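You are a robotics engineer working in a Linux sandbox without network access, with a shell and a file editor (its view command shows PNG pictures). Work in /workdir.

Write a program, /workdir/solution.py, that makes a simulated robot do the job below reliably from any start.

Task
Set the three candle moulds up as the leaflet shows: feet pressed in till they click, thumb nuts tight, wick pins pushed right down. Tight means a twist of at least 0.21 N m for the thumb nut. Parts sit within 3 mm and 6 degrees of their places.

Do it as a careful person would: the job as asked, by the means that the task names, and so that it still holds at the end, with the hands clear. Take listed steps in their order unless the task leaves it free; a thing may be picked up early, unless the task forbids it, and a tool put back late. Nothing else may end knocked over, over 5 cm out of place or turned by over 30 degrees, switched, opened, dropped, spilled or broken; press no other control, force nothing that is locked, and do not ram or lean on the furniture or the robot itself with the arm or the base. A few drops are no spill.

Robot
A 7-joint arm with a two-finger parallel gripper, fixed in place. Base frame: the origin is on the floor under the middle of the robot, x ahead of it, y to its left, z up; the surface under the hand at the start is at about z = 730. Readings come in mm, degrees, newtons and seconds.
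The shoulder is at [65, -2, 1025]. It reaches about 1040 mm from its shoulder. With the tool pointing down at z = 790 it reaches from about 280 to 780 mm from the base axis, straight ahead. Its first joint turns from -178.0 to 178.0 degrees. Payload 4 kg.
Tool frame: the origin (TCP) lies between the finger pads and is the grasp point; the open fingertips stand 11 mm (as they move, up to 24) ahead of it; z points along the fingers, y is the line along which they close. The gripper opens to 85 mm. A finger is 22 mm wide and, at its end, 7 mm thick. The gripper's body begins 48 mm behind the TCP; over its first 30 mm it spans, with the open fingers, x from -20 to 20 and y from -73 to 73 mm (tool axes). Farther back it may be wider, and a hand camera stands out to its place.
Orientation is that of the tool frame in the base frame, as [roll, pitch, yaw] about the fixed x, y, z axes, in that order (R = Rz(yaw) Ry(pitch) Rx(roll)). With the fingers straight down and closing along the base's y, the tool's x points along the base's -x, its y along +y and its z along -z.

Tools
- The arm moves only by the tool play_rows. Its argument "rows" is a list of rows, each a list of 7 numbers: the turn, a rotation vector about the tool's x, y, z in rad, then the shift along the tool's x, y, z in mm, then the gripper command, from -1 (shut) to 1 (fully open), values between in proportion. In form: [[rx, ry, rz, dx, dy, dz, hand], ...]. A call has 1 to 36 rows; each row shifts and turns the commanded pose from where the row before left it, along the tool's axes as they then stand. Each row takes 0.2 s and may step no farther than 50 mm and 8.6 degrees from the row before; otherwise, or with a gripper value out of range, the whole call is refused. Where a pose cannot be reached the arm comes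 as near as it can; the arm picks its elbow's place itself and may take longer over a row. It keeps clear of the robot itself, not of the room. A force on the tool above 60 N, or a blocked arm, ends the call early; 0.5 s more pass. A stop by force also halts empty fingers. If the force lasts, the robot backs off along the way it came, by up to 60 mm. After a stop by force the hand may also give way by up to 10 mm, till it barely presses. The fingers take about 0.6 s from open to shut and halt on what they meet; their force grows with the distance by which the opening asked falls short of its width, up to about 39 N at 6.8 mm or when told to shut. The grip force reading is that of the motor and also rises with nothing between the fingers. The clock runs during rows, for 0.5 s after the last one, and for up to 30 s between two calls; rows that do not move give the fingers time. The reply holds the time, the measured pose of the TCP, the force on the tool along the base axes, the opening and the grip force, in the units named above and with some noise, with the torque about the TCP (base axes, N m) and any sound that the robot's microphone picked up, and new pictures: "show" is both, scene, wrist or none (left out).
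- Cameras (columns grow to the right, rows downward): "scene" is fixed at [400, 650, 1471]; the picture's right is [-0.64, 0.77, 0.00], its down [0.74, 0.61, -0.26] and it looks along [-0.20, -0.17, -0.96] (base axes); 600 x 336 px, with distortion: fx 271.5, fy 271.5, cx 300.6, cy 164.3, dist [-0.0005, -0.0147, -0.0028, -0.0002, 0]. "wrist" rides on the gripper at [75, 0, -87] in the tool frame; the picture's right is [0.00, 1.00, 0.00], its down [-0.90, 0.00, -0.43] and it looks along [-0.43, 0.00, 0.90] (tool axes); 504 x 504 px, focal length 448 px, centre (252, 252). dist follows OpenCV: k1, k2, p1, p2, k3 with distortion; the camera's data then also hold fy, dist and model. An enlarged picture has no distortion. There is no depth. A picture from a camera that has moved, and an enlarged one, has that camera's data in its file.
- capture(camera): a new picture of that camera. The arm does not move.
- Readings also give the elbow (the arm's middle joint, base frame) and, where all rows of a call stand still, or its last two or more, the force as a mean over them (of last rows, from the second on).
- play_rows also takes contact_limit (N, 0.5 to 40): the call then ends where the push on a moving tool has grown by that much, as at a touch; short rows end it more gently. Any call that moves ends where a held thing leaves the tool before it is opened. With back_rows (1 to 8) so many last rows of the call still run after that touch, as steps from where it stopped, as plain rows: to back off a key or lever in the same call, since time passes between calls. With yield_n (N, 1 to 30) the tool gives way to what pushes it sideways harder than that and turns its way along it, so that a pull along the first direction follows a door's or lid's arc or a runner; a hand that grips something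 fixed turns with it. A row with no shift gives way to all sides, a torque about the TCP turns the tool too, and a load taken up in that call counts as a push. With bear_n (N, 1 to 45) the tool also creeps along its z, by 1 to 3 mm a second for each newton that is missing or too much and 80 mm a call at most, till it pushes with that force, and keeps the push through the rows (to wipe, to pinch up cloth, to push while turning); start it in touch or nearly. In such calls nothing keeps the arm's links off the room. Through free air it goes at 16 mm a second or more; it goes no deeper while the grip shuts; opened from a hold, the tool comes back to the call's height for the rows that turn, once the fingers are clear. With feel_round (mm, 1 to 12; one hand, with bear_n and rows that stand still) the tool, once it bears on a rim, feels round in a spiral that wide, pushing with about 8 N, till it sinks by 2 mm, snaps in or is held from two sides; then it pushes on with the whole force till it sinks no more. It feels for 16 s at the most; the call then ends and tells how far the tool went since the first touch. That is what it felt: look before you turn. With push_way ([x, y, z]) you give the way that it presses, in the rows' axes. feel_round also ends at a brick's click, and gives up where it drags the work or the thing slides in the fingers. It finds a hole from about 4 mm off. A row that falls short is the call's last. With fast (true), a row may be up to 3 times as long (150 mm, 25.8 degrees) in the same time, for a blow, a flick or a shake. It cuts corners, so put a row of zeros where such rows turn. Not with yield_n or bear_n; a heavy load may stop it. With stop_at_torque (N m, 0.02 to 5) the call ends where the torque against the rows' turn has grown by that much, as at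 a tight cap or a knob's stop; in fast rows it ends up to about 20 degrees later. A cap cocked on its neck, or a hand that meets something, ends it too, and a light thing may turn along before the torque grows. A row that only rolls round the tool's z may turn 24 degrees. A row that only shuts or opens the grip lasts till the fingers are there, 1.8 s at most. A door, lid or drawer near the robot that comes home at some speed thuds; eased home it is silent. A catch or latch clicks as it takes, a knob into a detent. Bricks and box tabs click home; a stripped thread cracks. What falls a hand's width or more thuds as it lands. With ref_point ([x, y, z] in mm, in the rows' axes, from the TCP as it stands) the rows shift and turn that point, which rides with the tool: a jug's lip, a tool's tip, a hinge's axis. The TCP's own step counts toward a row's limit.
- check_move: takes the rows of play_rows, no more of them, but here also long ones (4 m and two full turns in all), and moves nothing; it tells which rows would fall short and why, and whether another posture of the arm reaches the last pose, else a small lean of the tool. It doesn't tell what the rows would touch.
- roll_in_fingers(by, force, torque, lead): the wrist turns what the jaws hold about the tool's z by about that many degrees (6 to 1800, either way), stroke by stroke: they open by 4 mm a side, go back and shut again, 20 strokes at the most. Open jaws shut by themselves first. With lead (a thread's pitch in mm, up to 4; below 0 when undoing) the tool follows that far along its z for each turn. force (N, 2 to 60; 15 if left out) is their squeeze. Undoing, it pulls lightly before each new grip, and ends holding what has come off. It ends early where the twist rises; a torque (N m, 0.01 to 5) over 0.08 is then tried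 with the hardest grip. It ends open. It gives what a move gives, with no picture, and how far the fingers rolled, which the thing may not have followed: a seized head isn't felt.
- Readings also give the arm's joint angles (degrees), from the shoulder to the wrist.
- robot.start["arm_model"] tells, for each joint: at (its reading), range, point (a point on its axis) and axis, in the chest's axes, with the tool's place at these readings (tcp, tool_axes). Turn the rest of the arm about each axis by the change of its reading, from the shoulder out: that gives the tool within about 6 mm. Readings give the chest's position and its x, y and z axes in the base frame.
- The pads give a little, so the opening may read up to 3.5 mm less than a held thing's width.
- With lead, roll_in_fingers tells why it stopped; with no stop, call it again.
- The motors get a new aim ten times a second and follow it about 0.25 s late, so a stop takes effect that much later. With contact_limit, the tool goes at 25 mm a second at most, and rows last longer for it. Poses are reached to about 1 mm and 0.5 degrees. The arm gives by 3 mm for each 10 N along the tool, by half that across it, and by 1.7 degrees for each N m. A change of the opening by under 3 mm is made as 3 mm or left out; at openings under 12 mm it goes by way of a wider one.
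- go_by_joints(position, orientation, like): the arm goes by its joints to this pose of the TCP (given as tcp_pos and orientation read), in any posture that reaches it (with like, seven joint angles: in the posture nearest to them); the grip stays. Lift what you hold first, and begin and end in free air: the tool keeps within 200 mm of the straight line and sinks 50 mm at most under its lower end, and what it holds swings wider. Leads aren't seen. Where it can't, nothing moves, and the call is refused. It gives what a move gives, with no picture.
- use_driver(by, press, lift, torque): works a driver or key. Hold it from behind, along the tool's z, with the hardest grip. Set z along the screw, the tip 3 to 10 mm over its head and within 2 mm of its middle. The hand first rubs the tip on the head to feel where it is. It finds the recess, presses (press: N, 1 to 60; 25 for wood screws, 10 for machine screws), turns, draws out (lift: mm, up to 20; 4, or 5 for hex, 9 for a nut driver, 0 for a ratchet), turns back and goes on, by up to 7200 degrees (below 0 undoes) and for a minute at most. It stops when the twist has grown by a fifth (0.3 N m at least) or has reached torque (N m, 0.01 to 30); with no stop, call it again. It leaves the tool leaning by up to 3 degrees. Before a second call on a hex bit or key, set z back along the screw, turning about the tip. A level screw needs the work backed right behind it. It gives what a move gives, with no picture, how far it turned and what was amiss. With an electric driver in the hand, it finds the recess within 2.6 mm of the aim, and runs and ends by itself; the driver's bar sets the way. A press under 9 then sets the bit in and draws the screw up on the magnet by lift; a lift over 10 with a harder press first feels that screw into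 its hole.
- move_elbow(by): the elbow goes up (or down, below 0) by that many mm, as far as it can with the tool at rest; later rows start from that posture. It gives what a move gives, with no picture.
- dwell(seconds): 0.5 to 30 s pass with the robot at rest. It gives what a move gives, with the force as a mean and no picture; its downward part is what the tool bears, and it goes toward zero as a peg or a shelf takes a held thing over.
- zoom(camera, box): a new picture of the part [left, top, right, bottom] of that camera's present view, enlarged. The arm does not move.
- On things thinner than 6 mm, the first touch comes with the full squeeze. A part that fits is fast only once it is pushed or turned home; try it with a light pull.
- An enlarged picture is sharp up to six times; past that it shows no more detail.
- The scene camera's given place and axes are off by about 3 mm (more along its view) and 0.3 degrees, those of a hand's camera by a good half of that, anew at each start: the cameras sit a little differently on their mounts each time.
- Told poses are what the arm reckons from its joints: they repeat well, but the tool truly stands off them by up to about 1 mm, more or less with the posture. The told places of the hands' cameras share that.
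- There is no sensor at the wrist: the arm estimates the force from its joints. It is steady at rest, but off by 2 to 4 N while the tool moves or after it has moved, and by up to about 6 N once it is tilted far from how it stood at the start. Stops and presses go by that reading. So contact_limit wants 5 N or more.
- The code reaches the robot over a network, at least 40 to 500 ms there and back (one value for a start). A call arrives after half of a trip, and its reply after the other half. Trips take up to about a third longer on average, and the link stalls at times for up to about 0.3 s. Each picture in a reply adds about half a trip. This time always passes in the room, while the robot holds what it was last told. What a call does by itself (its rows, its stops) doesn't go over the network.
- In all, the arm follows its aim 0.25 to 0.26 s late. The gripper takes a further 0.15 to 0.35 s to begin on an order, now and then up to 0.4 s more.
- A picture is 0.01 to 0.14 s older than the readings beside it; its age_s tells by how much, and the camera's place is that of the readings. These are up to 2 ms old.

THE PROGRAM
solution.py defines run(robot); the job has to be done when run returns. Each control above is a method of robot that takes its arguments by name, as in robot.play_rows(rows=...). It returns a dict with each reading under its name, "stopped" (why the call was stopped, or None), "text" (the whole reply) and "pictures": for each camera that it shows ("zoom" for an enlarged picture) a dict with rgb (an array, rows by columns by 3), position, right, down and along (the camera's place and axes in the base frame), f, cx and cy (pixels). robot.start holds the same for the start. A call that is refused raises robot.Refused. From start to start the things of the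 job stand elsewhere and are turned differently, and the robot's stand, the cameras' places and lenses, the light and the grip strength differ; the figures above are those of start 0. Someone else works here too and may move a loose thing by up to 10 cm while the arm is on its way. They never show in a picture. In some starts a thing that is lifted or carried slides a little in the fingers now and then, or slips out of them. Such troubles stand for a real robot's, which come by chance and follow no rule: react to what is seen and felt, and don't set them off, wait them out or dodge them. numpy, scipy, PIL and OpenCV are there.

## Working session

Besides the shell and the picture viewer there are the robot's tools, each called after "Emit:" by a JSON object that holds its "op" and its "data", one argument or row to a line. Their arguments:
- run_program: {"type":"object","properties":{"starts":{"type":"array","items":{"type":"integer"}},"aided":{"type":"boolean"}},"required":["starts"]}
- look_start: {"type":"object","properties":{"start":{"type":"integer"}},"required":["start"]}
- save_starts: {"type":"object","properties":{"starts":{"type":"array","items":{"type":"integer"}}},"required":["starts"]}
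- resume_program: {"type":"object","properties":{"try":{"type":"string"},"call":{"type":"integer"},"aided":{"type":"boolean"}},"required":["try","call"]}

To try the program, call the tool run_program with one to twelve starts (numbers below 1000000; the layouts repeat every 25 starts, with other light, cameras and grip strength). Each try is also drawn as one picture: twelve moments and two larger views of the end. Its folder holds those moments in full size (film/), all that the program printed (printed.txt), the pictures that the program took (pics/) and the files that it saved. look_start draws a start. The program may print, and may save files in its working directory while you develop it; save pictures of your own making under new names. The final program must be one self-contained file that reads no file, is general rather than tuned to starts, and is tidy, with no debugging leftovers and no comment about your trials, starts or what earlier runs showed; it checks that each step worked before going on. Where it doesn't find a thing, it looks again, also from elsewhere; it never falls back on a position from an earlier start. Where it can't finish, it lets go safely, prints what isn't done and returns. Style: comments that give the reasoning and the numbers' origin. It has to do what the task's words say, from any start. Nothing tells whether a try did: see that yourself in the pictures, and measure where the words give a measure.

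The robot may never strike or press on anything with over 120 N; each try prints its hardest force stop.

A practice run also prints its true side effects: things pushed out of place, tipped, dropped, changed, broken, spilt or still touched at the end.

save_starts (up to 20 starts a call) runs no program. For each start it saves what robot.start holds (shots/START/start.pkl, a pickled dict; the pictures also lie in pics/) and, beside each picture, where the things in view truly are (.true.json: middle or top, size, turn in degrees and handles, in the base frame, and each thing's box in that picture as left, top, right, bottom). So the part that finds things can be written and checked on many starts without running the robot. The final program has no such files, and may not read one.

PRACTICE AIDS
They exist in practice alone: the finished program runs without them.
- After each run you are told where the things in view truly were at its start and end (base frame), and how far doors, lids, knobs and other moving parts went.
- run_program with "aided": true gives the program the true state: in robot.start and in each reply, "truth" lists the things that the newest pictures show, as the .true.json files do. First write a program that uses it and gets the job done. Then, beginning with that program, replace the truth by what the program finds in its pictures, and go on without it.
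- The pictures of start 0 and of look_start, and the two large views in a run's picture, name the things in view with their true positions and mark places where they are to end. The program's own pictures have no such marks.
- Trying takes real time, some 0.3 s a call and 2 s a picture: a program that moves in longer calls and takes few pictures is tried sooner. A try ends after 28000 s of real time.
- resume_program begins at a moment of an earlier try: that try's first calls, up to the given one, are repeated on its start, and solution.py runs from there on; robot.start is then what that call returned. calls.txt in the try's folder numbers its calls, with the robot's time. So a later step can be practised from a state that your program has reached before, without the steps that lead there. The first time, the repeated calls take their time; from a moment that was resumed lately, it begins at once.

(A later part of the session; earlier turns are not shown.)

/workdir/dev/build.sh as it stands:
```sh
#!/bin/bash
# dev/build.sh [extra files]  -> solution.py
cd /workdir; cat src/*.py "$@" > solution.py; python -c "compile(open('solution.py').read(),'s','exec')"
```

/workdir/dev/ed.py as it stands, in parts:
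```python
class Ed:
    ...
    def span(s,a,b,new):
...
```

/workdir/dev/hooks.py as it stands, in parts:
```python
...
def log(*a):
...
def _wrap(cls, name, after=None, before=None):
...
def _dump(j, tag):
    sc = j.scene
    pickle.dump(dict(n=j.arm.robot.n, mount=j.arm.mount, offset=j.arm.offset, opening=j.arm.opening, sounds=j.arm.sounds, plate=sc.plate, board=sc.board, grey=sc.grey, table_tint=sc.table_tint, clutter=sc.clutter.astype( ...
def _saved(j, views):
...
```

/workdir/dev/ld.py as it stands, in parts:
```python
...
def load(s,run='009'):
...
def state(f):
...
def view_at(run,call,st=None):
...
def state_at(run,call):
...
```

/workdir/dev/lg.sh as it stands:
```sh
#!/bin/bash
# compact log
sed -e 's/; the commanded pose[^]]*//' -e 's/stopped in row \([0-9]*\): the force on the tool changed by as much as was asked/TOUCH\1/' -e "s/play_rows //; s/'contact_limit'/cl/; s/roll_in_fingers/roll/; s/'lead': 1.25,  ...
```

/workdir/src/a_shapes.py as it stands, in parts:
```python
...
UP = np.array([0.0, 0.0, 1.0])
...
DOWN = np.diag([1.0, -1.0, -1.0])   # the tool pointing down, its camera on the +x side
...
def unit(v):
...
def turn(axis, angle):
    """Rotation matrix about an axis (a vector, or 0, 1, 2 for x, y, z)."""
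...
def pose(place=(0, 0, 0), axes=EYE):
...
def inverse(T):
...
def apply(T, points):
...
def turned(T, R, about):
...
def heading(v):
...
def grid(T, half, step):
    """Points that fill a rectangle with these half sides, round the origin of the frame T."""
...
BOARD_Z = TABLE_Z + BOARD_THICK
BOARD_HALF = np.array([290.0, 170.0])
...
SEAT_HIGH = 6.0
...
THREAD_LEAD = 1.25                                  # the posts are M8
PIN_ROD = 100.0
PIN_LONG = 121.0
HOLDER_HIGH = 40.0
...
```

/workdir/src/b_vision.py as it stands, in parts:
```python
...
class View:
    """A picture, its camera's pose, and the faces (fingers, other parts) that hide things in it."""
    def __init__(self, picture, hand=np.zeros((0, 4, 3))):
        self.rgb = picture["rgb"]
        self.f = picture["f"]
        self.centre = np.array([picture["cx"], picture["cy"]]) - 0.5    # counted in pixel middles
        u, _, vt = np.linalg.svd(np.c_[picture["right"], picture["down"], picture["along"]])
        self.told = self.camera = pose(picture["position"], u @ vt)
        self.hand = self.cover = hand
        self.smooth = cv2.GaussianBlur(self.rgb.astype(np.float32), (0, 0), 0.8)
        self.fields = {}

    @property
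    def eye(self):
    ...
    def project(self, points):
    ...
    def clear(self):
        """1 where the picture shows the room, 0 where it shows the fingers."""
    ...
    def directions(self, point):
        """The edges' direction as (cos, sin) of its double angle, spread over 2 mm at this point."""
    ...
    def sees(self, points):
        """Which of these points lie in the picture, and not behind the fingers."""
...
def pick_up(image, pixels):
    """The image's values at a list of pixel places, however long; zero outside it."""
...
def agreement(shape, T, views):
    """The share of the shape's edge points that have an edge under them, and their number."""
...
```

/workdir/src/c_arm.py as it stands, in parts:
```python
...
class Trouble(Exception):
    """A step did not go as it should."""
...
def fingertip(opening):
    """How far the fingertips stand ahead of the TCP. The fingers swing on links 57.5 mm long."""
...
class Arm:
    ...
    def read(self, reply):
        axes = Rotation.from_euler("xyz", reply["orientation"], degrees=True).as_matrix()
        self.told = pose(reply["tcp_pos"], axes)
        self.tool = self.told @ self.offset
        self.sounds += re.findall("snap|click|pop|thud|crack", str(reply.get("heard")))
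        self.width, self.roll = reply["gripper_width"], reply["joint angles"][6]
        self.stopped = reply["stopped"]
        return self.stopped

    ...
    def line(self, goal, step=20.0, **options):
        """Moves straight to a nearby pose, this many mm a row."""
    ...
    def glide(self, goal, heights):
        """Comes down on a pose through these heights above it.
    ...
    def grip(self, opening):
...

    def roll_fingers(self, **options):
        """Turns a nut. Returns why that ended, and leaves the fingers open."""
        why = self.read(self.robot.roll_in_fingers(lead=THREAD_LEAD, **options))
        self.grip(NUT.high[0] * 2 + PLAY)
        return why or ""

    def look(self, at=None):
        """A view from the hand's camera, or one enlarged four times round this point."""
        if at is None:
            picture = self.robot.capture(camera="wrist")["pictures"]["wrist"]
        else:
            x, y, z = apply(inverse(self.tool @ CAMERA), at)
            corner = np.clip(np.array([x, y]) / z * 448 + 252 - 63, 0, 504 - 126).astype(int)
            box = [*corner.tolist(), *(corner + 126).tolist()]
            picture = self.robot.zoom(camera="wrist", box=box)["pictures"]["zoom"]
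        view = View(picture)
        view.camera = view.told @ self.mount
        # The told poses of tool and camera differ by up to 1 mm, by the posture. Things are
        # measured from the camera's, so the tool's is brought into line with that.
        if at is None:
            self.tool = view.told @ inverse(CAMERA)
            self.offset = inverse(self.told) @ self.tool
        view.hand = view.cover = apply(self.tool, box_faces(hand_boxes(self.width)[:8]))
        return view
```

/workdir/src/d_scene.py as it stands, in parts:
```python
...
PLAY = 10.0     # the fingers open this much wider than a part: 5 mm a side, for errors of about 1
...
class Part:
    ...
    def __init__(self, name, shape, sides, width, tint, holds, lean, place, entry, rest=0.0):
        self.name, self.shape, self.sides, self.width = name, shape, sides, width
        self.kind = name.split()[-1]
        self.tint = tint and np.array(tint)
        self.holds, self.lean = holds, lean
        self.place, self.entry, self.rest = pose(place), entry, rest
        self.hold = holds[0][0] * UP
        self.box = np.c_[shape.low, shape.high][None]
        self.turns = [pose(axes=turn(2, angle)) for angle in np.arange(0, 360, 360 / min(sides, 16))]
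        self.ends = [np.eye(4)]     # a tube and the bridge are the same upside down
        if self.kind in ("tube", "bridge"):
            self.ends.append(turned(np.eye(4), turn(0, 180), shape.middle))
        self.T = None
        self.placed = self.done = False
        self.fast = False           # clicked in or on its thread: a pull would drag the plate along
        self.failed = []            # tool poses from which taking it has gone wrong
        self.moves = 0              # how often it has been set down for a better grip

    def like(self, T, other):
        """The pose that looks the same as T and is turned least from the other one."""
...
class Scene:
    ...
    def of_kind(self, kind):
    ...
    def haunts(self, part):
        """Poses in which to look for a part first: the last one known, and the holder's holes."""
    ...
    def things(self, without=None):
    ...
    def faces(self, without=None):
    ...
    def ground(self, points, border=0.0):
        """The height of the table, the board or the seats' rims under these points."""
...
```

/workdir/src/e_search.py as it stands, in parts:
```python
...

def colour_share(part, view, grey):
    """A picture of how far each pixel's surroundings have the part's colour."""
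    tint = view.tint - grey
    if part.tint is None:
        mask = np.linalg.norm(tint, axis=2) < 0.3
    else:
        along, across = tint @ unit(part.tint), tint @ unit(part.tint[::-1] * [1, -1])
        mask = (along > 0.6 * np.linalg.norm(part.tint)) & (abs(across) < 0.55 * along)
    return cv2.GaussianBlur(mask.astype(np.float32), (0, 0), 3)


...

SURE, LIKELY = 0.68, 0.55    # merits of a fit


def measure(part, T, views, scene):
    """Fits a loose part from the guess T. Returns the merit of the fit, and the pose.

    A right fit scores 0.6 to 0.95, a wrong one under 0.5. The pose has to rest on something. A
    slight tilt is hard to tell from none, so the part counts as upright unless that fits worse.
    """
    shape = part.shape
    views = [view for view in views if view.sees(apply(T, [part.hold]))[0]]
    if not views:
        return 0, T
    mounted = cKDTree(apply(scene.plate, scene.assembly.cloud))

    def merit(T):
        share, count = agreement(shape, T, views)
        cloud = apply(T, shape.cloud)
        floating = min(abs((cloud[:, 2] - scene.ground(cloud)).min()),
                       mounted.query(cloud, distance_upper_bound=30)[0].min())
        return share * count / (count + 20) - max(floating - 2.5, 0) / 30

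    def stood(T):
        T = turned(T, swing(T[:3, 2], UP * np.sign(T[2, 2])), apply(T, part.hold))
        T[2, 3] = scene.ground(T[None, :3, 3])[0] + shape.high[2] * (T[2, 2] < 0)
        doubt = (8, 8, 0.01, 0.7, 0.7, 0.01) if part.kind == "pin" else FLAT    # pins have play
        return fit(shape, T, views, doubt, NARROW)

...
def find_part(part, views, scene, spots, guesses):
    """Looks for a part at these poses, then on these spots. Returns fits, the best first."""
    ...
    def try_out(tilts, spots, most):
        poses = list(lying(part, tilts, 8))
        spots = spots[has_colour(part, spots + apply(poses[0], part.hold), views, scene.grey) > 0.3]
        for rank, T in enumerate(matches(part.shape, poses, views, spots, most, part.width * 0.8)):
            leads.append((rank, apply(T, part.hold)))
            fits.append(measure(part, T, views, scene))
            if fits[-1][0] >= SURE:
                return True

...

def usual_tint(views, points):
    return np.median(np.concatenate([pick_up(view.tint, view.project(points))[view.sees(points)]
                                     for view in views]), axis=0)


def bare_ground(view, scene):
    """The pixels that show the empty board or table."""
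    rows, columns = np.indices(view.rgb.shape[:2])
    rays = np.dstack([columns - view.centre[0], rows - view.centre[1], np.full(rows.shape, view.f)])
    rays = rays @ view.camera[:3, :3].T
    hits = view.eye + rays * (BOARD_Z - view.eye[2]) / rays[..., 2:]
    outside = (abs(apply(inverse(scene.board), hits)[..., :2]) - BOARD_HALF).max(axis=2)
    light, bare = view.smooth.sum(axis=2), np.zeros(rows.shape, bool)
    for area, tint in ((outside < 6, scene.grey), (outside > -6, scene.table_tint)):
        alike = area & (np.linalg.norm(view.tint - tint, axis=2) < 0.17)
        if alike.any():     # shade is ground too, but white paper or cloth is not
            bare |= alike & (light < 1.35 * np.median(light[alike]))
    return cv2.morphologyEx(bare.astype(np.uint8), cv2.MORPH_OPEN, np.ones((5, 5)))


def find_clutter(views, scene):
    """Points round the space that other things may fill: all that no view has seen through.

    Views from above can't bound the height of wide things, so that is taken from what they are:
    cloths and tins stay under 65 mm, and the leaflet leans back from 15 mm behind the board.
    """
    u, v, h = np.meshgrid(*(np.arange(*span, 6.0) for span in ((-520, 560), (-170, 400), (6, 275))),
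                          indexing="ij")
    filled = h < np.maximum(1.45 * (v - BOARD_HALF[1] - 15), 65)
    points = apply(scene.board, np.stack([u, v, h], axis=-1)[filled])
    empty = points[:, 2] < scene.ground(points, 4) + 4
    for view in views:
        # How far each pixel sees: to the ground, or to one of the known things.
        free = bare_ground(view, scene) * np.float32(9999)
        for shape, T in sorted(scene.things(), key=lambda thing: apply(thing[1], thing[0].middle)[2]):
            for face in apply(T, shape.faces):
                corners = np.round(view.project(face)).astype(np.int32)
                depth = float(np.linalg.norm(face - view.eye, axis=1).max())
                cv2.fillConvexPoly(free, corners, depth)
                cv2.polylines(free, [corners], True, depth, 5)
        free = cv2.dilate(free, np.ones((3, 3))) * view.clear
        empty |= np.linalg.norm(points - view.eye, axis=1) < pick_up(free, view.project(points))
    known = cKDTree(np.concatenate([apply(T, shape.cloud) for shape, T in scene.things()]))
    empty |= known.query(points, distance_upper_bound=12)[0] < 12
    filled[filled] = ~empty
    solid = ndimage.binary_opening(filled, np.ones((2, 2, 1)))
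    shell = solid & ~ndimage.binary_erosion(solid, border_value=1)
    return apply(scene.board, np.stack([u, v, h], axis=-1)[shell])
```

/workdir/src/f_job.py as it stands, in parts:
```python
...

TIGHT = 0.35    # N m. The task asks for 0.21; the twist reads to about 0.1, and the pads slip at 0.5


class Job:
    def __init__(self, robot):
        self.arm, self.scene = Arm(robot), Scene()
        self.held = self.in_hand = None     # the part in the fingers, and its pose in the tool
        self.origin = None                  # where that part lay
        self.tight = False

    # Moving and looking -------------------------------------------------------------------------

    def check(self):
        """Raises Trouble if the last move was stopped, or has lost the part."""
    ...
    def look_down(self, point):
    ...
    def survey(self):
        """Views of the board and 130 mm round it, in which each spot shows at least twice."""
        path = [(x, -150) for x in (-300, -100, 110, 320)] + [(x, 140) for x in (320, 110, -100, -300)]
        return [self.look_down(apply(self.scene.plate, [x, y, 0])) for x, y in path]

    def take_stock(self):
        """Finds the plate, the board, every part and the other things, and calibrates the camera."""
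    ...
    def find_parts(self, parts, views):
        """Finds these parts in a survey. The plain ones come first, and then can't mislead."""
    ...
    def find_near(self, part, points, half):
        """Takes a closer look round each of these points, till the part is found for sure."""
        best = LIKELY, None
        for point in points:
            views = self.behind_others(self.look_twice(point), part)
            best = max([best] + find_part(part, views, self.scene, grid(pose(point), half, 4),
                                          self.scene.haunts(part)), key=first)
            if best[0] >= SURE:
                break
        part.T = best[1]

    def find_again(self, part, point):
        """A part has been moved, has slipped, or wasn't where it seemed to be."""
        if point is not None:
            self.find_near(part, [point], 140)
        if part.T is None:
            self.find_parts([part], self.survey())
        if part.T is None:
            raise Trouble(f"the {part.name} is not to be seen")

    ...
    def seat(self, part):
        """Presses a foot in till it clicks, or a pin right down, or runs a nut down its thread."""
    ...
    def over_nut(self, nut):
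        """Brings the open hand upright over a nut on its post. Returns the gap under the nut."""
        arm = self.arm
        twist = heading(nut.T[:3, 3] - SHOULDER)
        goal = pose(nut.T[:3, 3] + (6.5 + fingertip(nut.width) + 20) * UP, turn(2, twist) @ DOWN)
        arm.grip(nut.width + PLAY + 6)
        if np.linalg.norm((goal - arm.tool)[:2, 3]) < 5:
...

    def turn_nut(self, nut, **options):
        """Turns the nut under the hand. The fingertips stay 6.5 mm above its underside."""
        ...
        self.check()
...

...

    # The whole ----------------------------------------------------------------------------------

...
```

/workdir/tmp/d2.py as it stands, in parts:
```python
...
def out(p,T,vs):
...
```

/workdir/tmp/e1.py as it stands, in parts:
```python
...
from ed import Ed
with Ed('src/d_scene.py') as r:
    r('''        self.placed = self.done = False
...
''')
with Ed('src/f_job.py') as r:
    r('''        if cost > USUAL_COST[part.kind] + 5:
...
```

```bash
cd /workdir; cat > tmp/e2.py <<'EOF'
import sys; sys.path.insert(0,'dev')
from ed import Ed
with Ed('src/a_shapes.py') as r:
    r('''PIN_ROD = 100.0
''','''THREAD_RUN = 7.4                                    # a nut's way to the bridge, by counting turns
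PIN_ROD = 100.0
''')
with Ed('src/c_arm.py') as r:
    r('''        self.stopped = reply["stopped"]
''','''        self.twist, self.stopped = reply["moment"][2], reply["stopped"]
''')
    r.span('    def roll_fingers(','    def look(','''    def spin_nut(self, by):
        """Turns a free-running nut with a light grip. Returns how far the fingers went."""
        reply = self.robot.roll_in_fingers(by=float(by), torque=0.08, lead=THREAD_LEAD)
        self.read(reply)
        return reply["fingers rolled"]

''')
with Ed('src/d_scene.py') as r:
    r('''        self.moves = 0              # how often it has been set down for a better grip
''','''        self.moves = 0              # how often it has been set down for a better grip
        self.gap, self.firm = THREAD_RUN, 0     # a nut's way to go, and how often it felt tight
''')
with Ed('src/f_job.py') as r:
    r.span('TIGHT = 0.35','class Job:','''TIGHT = 0.35    # N m. The task asks for 0.21, and a reading of the twist may be off by 0.12


''')
    r('''        self.tight = False

''','''        self.tight = False
        # Going round the board the same way each time would wind the arm's first joint to its stop.
        self.way_round = itertools.cycle((1, -1))

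''')
    r('''        return [self.look_down(apply(self.scene.plate, [x, y, 0])) for x, y in path]
''','''        return [self.look_down(apply(self.scene.plate, [x, y, 0]))
                for x, y in path[::next(self.way_round)]]
''')
    r('''        """Takes a closer look round each of these points, till the part is found for sure."""
''','''        """Looks closer round each of these points, till the part is found. Returns the merit."""
''')
    r('''        part.T = best[1]

''','''        merit, part.T = best
        return merit

''')
    r.span('''        if point is not None:
            self.find_near''','''        if part.T is None:
            raise''','''        if point is None or self.find_near(part, [point], 140) < GOOD:
            self.find_parts([part], self.survey())
''')
    r.span('    def turn_nut(','    # The whole','''    def reach_nut(self, nut):
        """Lowers the fingers round the nut under them, facing two of its twelve sides."""
        yaw = heading(self.arm.tool[:3, 0])
        yaw += (heading(nut.T[:3, 0]) - yaw + 15) % 30 - 15
        middle = apply(self.scene.plate @ nut.place, (nut.gap + NUT_BITE + fingertip(nut.width)) * UP)
        self.arm.glide(pose(middle, turn(2, yaw) @ DOWN), (14, 9, 4, 0))
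        self.check()
        nut.fast = True

    def leave_nut(self, nut, angle):
        """Opens the fingers, and takes note of how far the nut was turned."""
        self.arm.grip(nut.width + PLAY)
        down = angle / 360 * THREAD_LEAD
        nut.gap, nut.T = nut.gap - down, nut.T @ pose(-down * UP, turn(2, -angle))

    def run_down(self, nut):
        """Runs a nut down till it all but touches the bridge.

        Counted turns give the gap to 0.1 mm. A picture is only good to 1 mm, but shows whether the
        nut has followed the fingers.
        """
        for _ in range(8):
            seen = self.over_nut(nut)
            if abs(seen - nut.gap) > 1.6:
                nut.gap = seen - 0.5    # better to stop too soon
            if nut.gap < 0.25:
                return
            self.reach_nut(nut)
            self.leave_nut(nut, self.arm.spin_nut(min((nut.gap - 0.1) / THREAD_LEAD * 360, 750)))
        raise Trouble("the thumb nut doesn't run down its thread")

    def wrench(self, nut):
        """Turns a nut on by a twelfth of a turn, with the hardest grip. Returns if it is tight.

        That shows in the twist, or in the fingers being forced apart over its corners, which takes
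        about 0.45 N m.
        """
        arm = self.arm
        self.over_nut(nut)
        self.reach_nut(nut)
        idle = arm.twist
        arm.grip(0)
        width = arm.width
        for angle in (10, 20, 30):
            arm.line(arm.tool @ pose(THREAD_LEAD / 36 * UP, turn(2, 10)))
            tight = arm.twist - idle > TIGHT or arm.width > width + 0.6
            if tight or arm.stopped:
                break
        self.leave_nut(nut, angle)
        return tight

    def tighten(self):
        """Tightens the nuts by turns, till each has twice been found tight.

        They have to go down evenly. The bridge is a lever on the outer tubes: a nut that is ahead
        lifts the far end nine times as much, and then tips its tube and foot out of their seat.
        """
        nuts = self.scene.of_kind("nut")
        for _ in range(30):
            nut = min(nuts, key=lambda nut: (nut.firm, -nut.gap))
            if nut.firm == 2:
                return
            nut.firm += self.wrench(nut)
        raise Trouble("a thumb nut doesn't get tight")

''')
    r('''(6.5 + fingertip(nut.width) + 20)''','''(NUT_BITE + fingertip(nut.width) + 20)''')
    r('''may be off by 0.12
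''','''may be off by 0.12
NUT_BITE = 6.5  # the fingertips stay this far above a nut's underside: on its rim, not its collar
''')
with Ed('src/e_search.py') as r:
    r.span('SURE, LIKELY =','def measure(','''def usual_tint(views, points):
    return np.median(np.concatenate([pick_up(view.tint, view.project(points))[view.sees(points)]
                                     for view in views]), axis=0)


def shade(view, scene):
    """Where a pixel has the tint of the board or table behind it, its brightness against theirs."""
    if view.shade is None:
        rows, columns = np.indices(view.clear.shape)
        rays = np.dstack([columns - view.centre[0], rows - view.centre[1],
                          np.full(rows.shape, view.f)]) @ view.camera[:3, :3].T
        hits = view.eye + rays * (BOARD_Z - view.eye[2]) / rays[..., 2:]
        outside = (abs(apply(inverse(scene.board), hits)[..., :2]) - BOARD_HALF).max(axis=2)
        light, view.shade = view.smooth.sum(axis=2), np.full(rows.shape, np.inf)
        for area, tint in ((outside < 6, scene.grey), (outside > -6, scene.table_tint)):
            alike = area & (np.linalg.norm(view.tint - tint, axis=2) < 0.17) & (view.clear > 0)
            if alike.any():
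                view.shade[alike] = light[alike] / np.median(light[alike])
    return view.shade


def stands_out(points, views, scene):
    """The share of these points that don't look like bare ground: over half for a real part."""
    shades = np.concatenate([pick_up(shade(view, scene), view.project(points[view.sees(points)]))
                             for view in views])
    return ((shades < 0.75) | (shades > 1.3)).sum() / max(len(shades), 1)


SURE, GOOD, LIKELY = 0.68, 0.6, 0.46    # merits of a fit


''')
    r.span('''    A right fit scores''','''    shape = part.shape
    views''','''    A right fit scores 0.6 to 0.95, or 0.5 for a lying tube, whose sides mirror the table. Straight
    edges of other things may score that much too, so the pose also has to make sense: it rests on
    something, is no other part's, and doesn't frame bare ground. A slight tilt is hard to tell
    from none, so the part counts as upright unless that fits worse.
    """
''')
    r.span('''    def merit(T):''','''    def stood(T):''','''    twins = [apply(other.T, shape.middle) for other in scene.of_kind(part.kind)
             if other is not part and other.T is not None]

    def merit(T):
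        share, count = agreement(shape, T, views)
        cloud = apply(T, shape.cloud)
        lowest = (cloud[:, 2] - scene.ground(cloud)).min()
        floating = min(abs(lowest), mounted.query(cloud, distance_upper_bound=30)[0].min())
        taken = any(np.linalg.norm(apply(T, shape.middle) - twin) < part.width / 2 for twin in twins)
        return (share * count / (count + 20) - (max(floating, -lowest - SEAT_HIGH, 2.5) - 2.5) / 30
                - 0.2 * taken - max(0.35 - stands_out(cloud, views, scene), 0))

''')
    r('''    mounted = cKDTree(apply(scene.plate, scene.assembly.cloud))

''','''    mounted = cKDTree(apply(scene.plate, scene.assembly.cloud))
''')
    r.span('''def usual_tint(views, points):
    return np.median(np.concatenate([pick_up(view.tint, view.project(points))[view.sees(points)]
                                     for view in views]), axis=0)


def bare_ground''','def find_clutter','')
    r('''        # How far each pixel sees: to the ground, or to one of the known things.
        free = bare_ground(view, scene) * np.float32(9999)
''','''        # How far each pixel sees: to the ground, or to one of the known things. Shadows are ground
        # too, but white paper or cloth is not.
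        bare = np.float32(9999) * (shade(view, scene) < 1.35)
        free = cv2.morphologyEx(bare, cv2.MORPH_OPEN, np.ones((5, 5)))
''')
    r('''        spots = spots[has_colour(part, spots + apply(poses[0], part.hold), views, scene.grey) > 0.3]
''','''        spots = spots[has_colour(part, spots + apply(poses[0], part.hold), views, scene) > 0.3]
''')
    r.span('def colour_share(','def usual_tint','''def colour_share(part, view, scene):
    """A picture of how far each pixel's surroundings have the part's colour."""
    tint = view.tint - scene.grey
    if part.tint is None:   # metal is as grey as the board, but lighter or darker in most places
        mask = (np.linalg.norm(tint, axis=2) < 0.3) & (abs(shade(view, scene) - 1) > 0.2)
        return cv2.GaussianBlur(mask.astype(np.float32), (0, 0), 12)
    along, across = tint @ unit(part.tint), tint @ unit(part.tint[::-1] * [1, -1])
    mask = (along > 0.6 * np.linalg.norm(part.tint)) & (abs(across) < 0.55 * along)
    return cv2.GaussianBlur(mask.astype(np.float32), (0, 0), 3)


def has_colour(part, points, views, scene):
    """For each point, the mean share of the part's colour round it in the views that see it."""
    seen = np.array([view.sees(points) for view in views])
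    shares = [pick_up(colour_share(part, view, scene), view.project(points)) for view in views]
    return (seen * shares).sum(axis=0) / np.maximum(seen.sum(axis=0), 1)


''')
with Ed('src/b_vision.py') as r:
    r('''        self.fields = {}
''','''        self.fields, self.shade = {}, None      # kept for directions() and shade()
''')
EOF
python tmp/e2.py && cat > tmp/d3.py <<'EOF'
# first-survey detection against what each run ended up with. args: runs
exec(open('dev/ld.py').read())
def survey(run,st,k=0):
    vs=[]
    for rgb,f,c,told,hand in pickle.load(open(sorted(glob.glob(f'runs/{run}/views_*'))[k],'rb')):
        v=View(dict(rgb=rgb,f=f,cx=c[0]+.5,cy=c[1]+.5,right=told[:3,0],down=told[:3,1],along=told[:3,2],position=told[:3,3]),hand); v.camera=v.told@st['mount']; vs.append(v)
    return vs
for run in sys.argv[1:]:
    sc,st=state(sorted(glob.glob(f'runs/{run}/state_*'))[0]); vs=survey(run,st); was=[p.T for p in sc.parts]; n0=len(sc.clutter)
    for p in sc.parts: p.T=None
    spots = grid(sc.board @ pose([0, 40, 0]), BOARD_HALF + [160, 95], 4); out=[]; t0=time.time()
    for p in sorted(sc.parts, key=lambda part: (part.tint is None, -part.sides)):
        for v in vs: v.cover=np.r_[v.hand,sc.faces(p)]
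        F=find_part(p,vs,sc,spots,sc.haunts(p)); c=apply(F[0][1],p.shape.middle)
        d=min(np.linalg.norm(c-apply(W,p.shape.middle)) for W,q in zip(was,sc.parts) if q.name==p.name and W is not None)
        p.T=F[0][1] if F[0][0]>=SURE else None
        far=[m for m,T in F if np.linalg.norm(apply(T,p.shape.middle)-c)>25]
        out.append(f"{p.name[:2]}{p.kind[0]}{F[0][0]:.2f}{'' if d<4 else f'<<{d:.0f}'}{f'({far[0]:.2f})' if far else ''}")
    for p,W in zip(sc.parts,was): p.T=W
    print(run[4:],*out,f'{time.time()-t0:.0f}s',n0,len(find_clutter(vs,sc)),flush=True)
    if run=='029_start140':
        sc,st=state_at(run,188); p=sc.parts[4]; p.T=None
        for vs,spots in (([view_at(run,c,st) for c in (186,188)],grid(pose([452,99,0]),140,4)),(survey(run,st,1),spots)):
            for v in vs: v.cover=np.r_[v.hand,sc.faces(p)]
            print([(round(m,2),apply(T,p.shape.middle).round()) for m,T in find_part(p,vs,sc,spots,[])[:6]])
EOF
(OMP_NUM_THREADS=1 python tmp/d3.py 029_start140 029_start1{10,16,17,19,21,23} > tmp/o1.txt 2>&1 & OMP_NUM_THREADS=1 python tmp/d3.py 029_start1{24,29,32} 027_start1{05,09,06,13} > tmp/o2.txt 2>&1; wait); cat tmp/o1.txt tmp/o2.txt
```

```text
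start140 rof0.88 wip0.75(0.75) wip0.75(0.65) wip0.68(0.46) thn0.70 thn0.73 sif0.81 sqf0.81 brb0.67<<8(0.64) rot0.75 sit0.76 sqt0.77 31s 16229 16229
[(np.float64(0.61), array([455.,   2., 758.])), (np.float64(0.48), array([458.,   3., 762.])), (np.float64(0.48), array([458.,   3., 762.])), (np.float64(0.48), array([458.,   3., 762.])), (np.float64(0.36), array([456.,  10., 775.])), (np.float64(0.35), array([422.,   1., 758.]))]
[(np.float64(0.63), array([455.,   2., 760.])), (np.float64(0.63), array([455.,   2., 760.])), (np.float64(0.59), array([652., 748., 755.])), (np.float64(0.53), array([658., -54., 754.])), (np.float64(0.42), array([639., -67., 754.])), (np.float64(0.42), array([639., -67., 754.]))]
start110 rof0.91 wip0.80(0.75) wip0.75(0.71) wip0.71 thn0.86 thn0.80 sif0.87 sqf0.86 brb0.94 rot0.82 sit0.82 sqt0.84 8s 14896 14896
start116 rof0.87 wip0.80(0.78) wip0.78(0.69) wip0.69 thn0.82 thn0.74 sif0.87 sqf0.87 brb0.93 rot0.81 sit0.79 sqt0.92 9s 14740 14740
start117 rof0.82 wip0.76(0.75) wip0.75(0.75) wip0.75 thn0.77 thn0.79 sif0.85 sqf0.73 brb0.95 rot0.65(0.53) sit0.86(0.45) sqt0.78 17s 15076 15076
start119 rof0.87 wip0.80(0.79) wip0.79(0.78) wip0.78 thn0.80 thn0.84 sif0.81 sqf0.84 brb0.95 rot0.85 sit0.81 sqt0.84 8s 15797 15797
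start121 rof0.85 wip0.80(0.77) wip0.77(0.76) wip0.76 thn0.81 thn0.83 sif0.91 sqf0.76 brb0.95 rot0.84 sit0.82(0.32) sqt0.82 11s 15281 15282
start123 rof0.85 wip0.79(0.77) wip0.77(0.71) wip0.71 thn0.79 thn0.78 sif0.83 sqf0.74 brb0.91 rot0.76 sit0.71 sqt0.81 8s 15000 15000
start124 rof0.85 wip0.81(0.79) wip0.79(0.71) wip0.71 thn0.83 thn0.78 sif0.89 sqf0.86 brb0.96 rot0.86 sit0.86(0.36) sqt0.85 11s 14746 14747
start129 rof0.85 wip0.78(0.78) wip0.78(0.75) wip0.75 thn0.82 thn0.80 sif0.84 sqf0.82 brb0.94 rot0.81 sit0.84 sqt0.91(0.58) 15s 15000 15000
start132 rof0.83 wip0.76(0.75) wip0.75(0.75) wip0.75 thn0.79 thn0.80 sif0.85 sqf0.85 brb0.91 rot0.81 sit0.84 sqt0.82 9s 15031 15031
start105 rof0.90 wip0.82(0.82) wip0.82(0.79) wip0.79 thn0.82 thn0.79 sif0.89 sqf0.77 brb0.96 rot0.81 sit0.81 sqt0.74(0.56) 14s 15489 15489
start109 rof0.88 wip0.82(0.80) wip0.80(0.73) wip0.73 thn0.80 thn0.77 sif0.89 sqf0.84 brb0.95 rot0.72(0.48) sit0.83 sqt0.87 12s 15147 15147
start106 rof0.81 wip0.82(0.81) wip0.81(0.71) wip0.71 thn0.72 thn0.67(0.42) sif0.76 sqf0.77 brb0.87 rot0.68(0.46) sit0.73 sqt0.60(0.54) 30s 15283 15284
start113 rof0.89 wip0.79(0.77) wip0.77(0.75) wip0.75 thn0.84 thn0.84 sif0.87 sqf0.86 brb0.89 rot0.85 sit0.84 sqt0.85 8s 15864 15864
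```

```bash
cd /workdir; dev/lg.sh 029_start140 200 | head -24 | grep -E "bridge|stock"; sed -n '/# The thumb nuts/,/# The whole/p' src/f_job.py; cat >> dev/hooks.py <<'EOF'
_wrap(Job, 'leave_nut', None, lambda j, n, a: log('  turned', a, 'total', round((THREAD_RUN - n.gap) * 288 + a), 'twist', j.arm.twist, 'w', j.arm.width))
_wrap(Job, 'wrench', lambda j, r, n: log('  wrench', j.scene.parts.index(n), r))
EOF
sed -i "s/done=\[p.done for p in sc.parts\],/done=[p.done for p in sc.parts], more=[(p.gap, p.fast) for p in sc.parts],/" dev/hooks.py
cat > tmp/x2.py <<'EOF'

_r0 = Job.take_stock
def _r1(j):
    _r0(j)
    for n, a in zip(j.scene.of_kind('nut'), (1896, 1982)): n.gap = THREAD_RUN - a / 288; n.done = False; n.fast = True
Job.take_stock = _r1
EOF
python dev/resume.py runs/029_start129/state_0367_nut.pkl tmp/x2.py
```

```text
 29 62 find bridge 8 [(0.67, [448, 327, 746], 0), (0.67, [448, 327, 746], 0), (0.66, [448, 327, 746], 0), (0.66, [448, 327, 746], 0)] 33s 
 49 151 find bridge 2 [(0.86, [448, 319, 746], 0)] 1s [v9, v10]
 49 151 stock mount [ 0.31 -0.61 -0.84] [549.8 319.1 739. ] y-90.0 t0.0 16229
    # The thumb nuts -----------------------------------------------------------------------------

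    def over_nut(self, nut):
        """Brings the open hand upright over a nut on its post. Returns the gap under the nut."""
        arm = self.arm
        twist = heading(nut.T[:3, 3] - SHOULDER)
        goal = pose(nut.T[:3, 3] + (NUT_BITE + fingertip(nut.width) + 20) * UP, turn(2, twist) @ DOWN)
        arm.grip(nut.width + PLAY + 6)
        if np.linalg.norm((goal - arm.tool)[:2, 3]) < 5:
            arm.shift(goal[:3, 3] - arm.tool[:3, 3])
        self.travel(goal)
        return self.inspect(nut)

    def reach_nut(self, nut):
        """Lowers the fingers round the nut under them, facing two of its twelve sides."""
        yaw = heading(self.arm.tool[:3, 0])
        yaw += (heading(nut.T[:3, 0]) - yaw + 15) % 30 - 15
        middle = apply(self.scene.plate @ nut.place, (nut.gap + NUT_BITE + fingertip(nut.width)) * UP)
        self.arm.glide(pose(middle, turn(2, yaw) @ DOWN), (14, 9, 4, 0))
        self.check()
        nut.fast = True

    def leave_nut(self, nut, angle):
        """Opens the fingers, and takes note of how far the nut was turned."""
        self.arm.grip(nut.width + PLAY)
        down = angle / 360 * THREAD_LEAD
        nut.gap, nut.T = nut.gap - down, nut.T @ pose(-down * UP, turn(2, -angle))

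    def run_down(self, nut):
        """Runs a nut down till it all but touches the bridge.

        Counted turns give the gap to 0.1 mm. A picture is only good to 1 mm, but shows whether the
        nut has followed the fingers.
        """
        for _ in range(8):
            seen = self.over_nut(nut)
            if abs(seen - nut.gap) > 1.6:
                nut.gap = seen - 0.5    # better to stop too soon
            if nut.gap < 0.25:
                return
            self.reach_nut(nut)
            self.leave_nut(nut, self.arm.spin_nut(min((nut.gap - 0.1) / THREAD_LEAD * 360, 750)))
        raise Trouble("the thumb nut doesn't run down its thread")

    def wrench(self, nut):
        """Turns a nut on by a twelfth of a turn, with the hardest grip. Returns if it is tight.

        That shows in the twist, or in the fingers being forced apart over its corners, which takes
        about 0.45 N m.
        """
        arm = self.arm
        self.over_nut(nut)
        self.reach_nut(nut)
        idle = arm.twist
        arm.grip(0)
        width = arm.width
        for angle in (10, 20, 30):
            arm.line(arm.tool @ pose(THREAD_LEAD / 36 * UP, turn(2, 10)))
            tight = arm.twist - idle > TIGHT or arm.width > width + 0.6
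            if tight or arm.stopped:
                break
        self.leave_nut(nut, angle)
        return tight

    def tighten(self):
        """Tightens the nuts by turns, till each has twice been found tight.

        They have to go down evenly. The bridge is a lever on the outer tubes: a nut that is ahead
        lifts the far end nine times as much, and then tips its tube and foot out of their seat.
        """
        nuts = self.scene.of_kind("nut")
        for _ in range(30):
            nut = min(nuts, key=lambda nut: (nut.firm, -nut.gap))
            if nut.firm == 2:
                return
            nut.firm += self.wrench(nut)
        raise Trouble("a thumb nut doesn't get tight")

    # The whole ----------------------------------------------------------------------------------
```

Emit:
{"op": "resume_program", "data": {
  "try": "029_start129",
  "call": 367
}}

```text
start 129: the program ran to its end; ended at 1320 s after 253 calls; force stops 0; side effects: none; picture: runs/032_start129/film.png
truly, at the start (base frame, mm): square mould tube middle [602.0, 177.0, 777.0], turned -138.0 degrees; wick pin middle [554.0, 480.0, 799.0], turned -90.0 degrees; round mould tube middle [318.0, 160.0, 779.0], turned 14.0 degrees; wick pin middle [554.0, 421.0, 799.0], turned -90.0 degrees; six-sided mould tube middle [263.0, 280.0, 779.0], turned -61.0 degrees; wick pin middle [554.0, 359.0, 799.0], turned -90.0 degrees; wick bridge middle [348.0, 420.0, 746.0], turned -90.0 degrees; square mould foot middle [474.0, 622.0, 753.0], turned 53.0 degrees; round mould foot middle [565.0, 688.0, 753.0], turned 7.0 degrees; six-sided mould foot middle [342.0, 640.0, 753.0], turned 149.0 degrees; thumb nut middle [253.0, 517.0, 747.0], turned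 70.0 degrees; thumb nut middle [253.0, 350.0, 747.0], turned 130.0 degrees; leaf cloth middle [584.0, -12.0, 751.0], its own corners [[485.0, 0.0, 740.0], [573.0, 21.0, 731.0], [739.0, 51.0, 740.0], [584.0, -122.0, 732.0]], 28% lying open; candle tin lid middle [680.0, 160.0, 737.0], turned -90.0 degrees; mould base plate middle [450.0, 420.0, 809.0], turned -90.0 degrees; candle mould board middle [420.0, 420.0, 754.0], turned -90.0 degrees
truly, at the end (base frame, mm): square mould tube middle [450.0, 493.0, 808.0], turned -1.0 degrees; wick pin middle [451.0, 494.0, 822.0], turned -78.0 degrees; round mould tube middle [450.0, 419.0, 808.0], turned 96.0 degrees; wick pin middle [450.0, 418.0, 822.0], turned 44.0 degrees; six-sided mould tube middle [450.0, 344.0, 808.0], turned 30.0 degrees; wick pin middle [450.0, 344.0, 822.0], turned 54.0 degrees; wick bridge middle [450.0, 419.0, 855.0], turned -91.0 degrees; square mould foot middle [451.0, 494.0, 765.0], turned 179.0 degrees; round mould foot middle [450.0, 419.0, 765.0], turned 50.0 degrees; six-sided mould foot middle [449.0, 344.0, 765.0], turned -90.0 degrees; thumb nut middle [451.0, 543.0, 870.0], turned 138.0 degrees; thumb nut middle [449.0, 295.0, 870.0], turned 165.0 degrees; mould base plate middle [450.0, 419.0, 809.0], turned -91.0 degrees; candle mould board middle [420.0, 420.0, 754.0], turned -90.0 degrees; candle mould leaflet middle [759.0, 488.0, 863.0], turned -86.0 degrees; candle tin lid middle [680.0, 160.0, 737.0], turned -90.0 degrees
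Trouble: stopped in row 3: the held thing left the tool; the commanded pose is now the measured one.
The moulds are set up.
```

```bash
cd /workdir; dev/lg.sh 032_start129 170 | grep -v glide | head -90
```

```text
 367 0 == thumb nut [452.6 543.6 863.5] y111.4 t0.0 real 0s
 370 907 inspect 1.0 0.87 [-0.7 0.4 1. ] y-159.4 t0.4 v1
 375 932 * roll {by: 206.4, torque: 0.08, lead: 1.25} [450.8, 543.9, 893.5] F [-0.1, -1.7, -0.6] w 44.4 [fingers rolled: 206.0, strokes: 3]
 375 932 turned 206.0 total 2102 twist -0.07 w 44.4
 380 938 inspect 0.23 0.85 [-0.7 0.4 0.2] y-5.7 t0.6 v2
 380 938 == thumb nut [451.3 295.9 863.7] y93.2 t0.0 real 24s
 383 943 inspect 0.82 0.92 [-0.5 0.1 0.8] y-176.5 t0.8 v3
 388 957 * roll {by: 120.4, torque: 0.08, lead: 1.25} [450.9, 296.1, 892.8] F [-0.9, -0.5, 0.3] w 44.4 [fingers rolled: 120.0, strokes: 2]
 388 957 turned 120.0 total 2102 twist 0.0 w 44.4
 393 966 inspect 0.69 0.9 [-0.6 0.2 0.7] y62.9 t0.8 v4
 393 966 == thumb nut [452.4 543.7 862.5] y-95.7 t0.0 real 40s
 396 971 inspect 0.19 0.88 [-0.5 0.3 0.2] y-5.8 t0.4 v5
 404 982 turned 30 total 2132 twist 0.0 w 28.7
 405 983 wrench 7 False
 408 988 inspect 0.47 0.89 [-0.5 0.1 0.5] y63.0 t0.7 v6
 416 998 turned 30 total 2132 twist 0.21 w 28.7
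 417 1000 wrench 8 False
 420 1005 inspect 0.18 0.82 [-0.5 0.4 0.2] y-36.1 t0.3 v7
 428 1015 turned 30 total 2162 twist 0.05 w 28.7
 429 1017 wrench 7 False
 432 1021 inspect 0.46 0.88 [-0.6 0.1 0.5] y32.7 t0.8 v8
 440 1032 turned 30 total 2162 twist 0.04 w 28.7
 441 1034 wrench 8 False
 444 1038 inspect 0.19 0.83 [-0.6 0.4 0.2] y-66.0 t0.3 v9
 452 1049 turned 30 total 2192 twist 0.45 w 28.7
 453 1050 wrench 7 True
 456 1055 inspect 0.5 0.92 [-0.5 0.1 0.5] y2.8 t0.7 v10
 464 1065 turned 30 total 2192 twist 0.19 w 29.0
 465 1066 wrench 8 False
 469 1072 inspect 0.36 0.88 [-0.5 0.1 0.4] y-27.1 t0.8 v11
 477 1082 turned 30 total 2222 twist 0.17 w 29.0
 478 1084 wrench 8 False
 482 1089 inspect 0.42 0.88 [-0.6 0.1 0.4] y-56.8 t0.7 v12
 488 1097 turned 10 total 2232 twist 0.33 w 29.0
 489 1098 wrench 8 True
 492 1103 inspect 0.17 0.8 [-0.5 0.4 0.2] y-95.5 t0.5 v13
 498 1111 turned 10 total 2202 twist 0.59 w 29.0
 499 1113 wrench 7 True
 502 1117 inspect 0.22 0.91 [-0.5 0. 0.2] y-65.7 t0.8 v14
 508 1126 turned 10 total 2242 twist 0.26 w 29.0
 509 1127 wrench 8 True
 509 1127 == wick pin [556.2 479.3 739. ] y-86.6 t0.9 real 142s
 509 1127 grasp (0.0, 7.5, 0.0, 0.0, 0.0) direct lean 7
 511 1131 * {} [453.7, 299.4, 924.0] F [-0.6, 0.9, 0.9] w 24.8 [stopped in row 3: the held thing left the tool]
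 511 1131 !! TROUBLE Trouble(stopped in row 3: the held thing left the tool
 517 1140 find wick pin 2 [(0.77, [556, 478, 799], 1)] 0s [v15, v16]
 517 1140 grasp (0.0, 7.5, 0.0, 0.0, 0.0) direct lean 8
 520 1147 gate wick pin 0.68 moved [-0.1 -0.6 0. ] tilt 0.1 v17
 526 1156 took 14.7
 529 1159 held [ 0.92 189. ] slid [-0.2 0.4 1.7] 0.3 [v18, v19]
 529 1159 plate [ 0.82 692. ] moved [-1.7 -0.7 0.1] v20
 534 1163 held [ 0.85 187. ] slid [-0. -0.1 0.1] 0.1 [v21, v22]
 540 1179 * {cl: 6} [451.2, 492.0, 897.8] F [-0.1, -1.5, 2.6] w 14.7 [TOUCH14]
 543 1182 inspect 2.72 0.8 [ 0.3 -0.6 2.7] y22.1 t0.9 v23
 549 1192 * {cl: 12} [450.7, 492.6, 906.8] F [0.3, -0.8, 1.9] w 0.0 [TOUCH10]
 551 1195 pressed -0.51
 551 1195 == wick pin [556.3 420.9 739. ] y-89.9 t0.9 real 180s
 551 1195 grasp (0.0, 0.0, 0.0, 0.0, 0.0) direct lean 1
 554 1203 gate wick pin 0.73 moved [-0.3 0.3 0. ] tilt 0.1 v24
 560 1212 took 14.7
 563 1218 held [ 0.92 229. ] slid [-0.1 0.4 1.7] 0.7 [v25, v26]
 568 1222 held [ 0.83 227. ] slid [-0.1 -0. 0.2] 0.1 [v27, v28]
 574 1240 * {cl: 6} [450.1, 418.0, 892.5] F [1.1, 0.8, 1.5] w 14.7 [TOUCH18]
 577 1243 inspect -0.88 0.82 [ 0.1 -0.2 -0.9] y134.6 t0.5 v29
 583 1254 * {cl: 12} [449.6, 418.2, 906.3] F [-1.1, -0.2, 2.7] w 0.0 [TOUCH9]
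 585 1257 pressed -0.55
 585 1257 == wick pin [556.1 358.2 739. ] y-100.2 t0.9 real 214s
 585 1257 grasp (0.0, 0.0, 0.0, 0.0, 0.0) direct lean 1
 588 1265 gate wick pin 0.76 moved [ 0. -0.1 -0. ] tilt 1.3 v30
 594 1274 took 14.7
 597 1280 held [ 0.91 214. ] slid [ 0.1 0.4 -0.1] 1.0 [v31, v32]
 602 1284 held [ 0.85 218. ] slid [ 0. 0. -0.1] 0.1 [v33, v34]
 608 1302 * {cl: 6} [449.5, 343.9, 890.4] F [0.2, -1.5, 1.2] w 14.7 [TOUCH18]
 611 1305 inspect -0.71 0.83 [ 0.1 -0.3 -0.7] y134.6 t0.4 v35
 617 1316 * {cl: 12} [449.0, 342.8, 906.5] F [-0.5, 1.3, 3.3] w 0.0 [TOUCH9]
 619 1318 pressed -0.69
```

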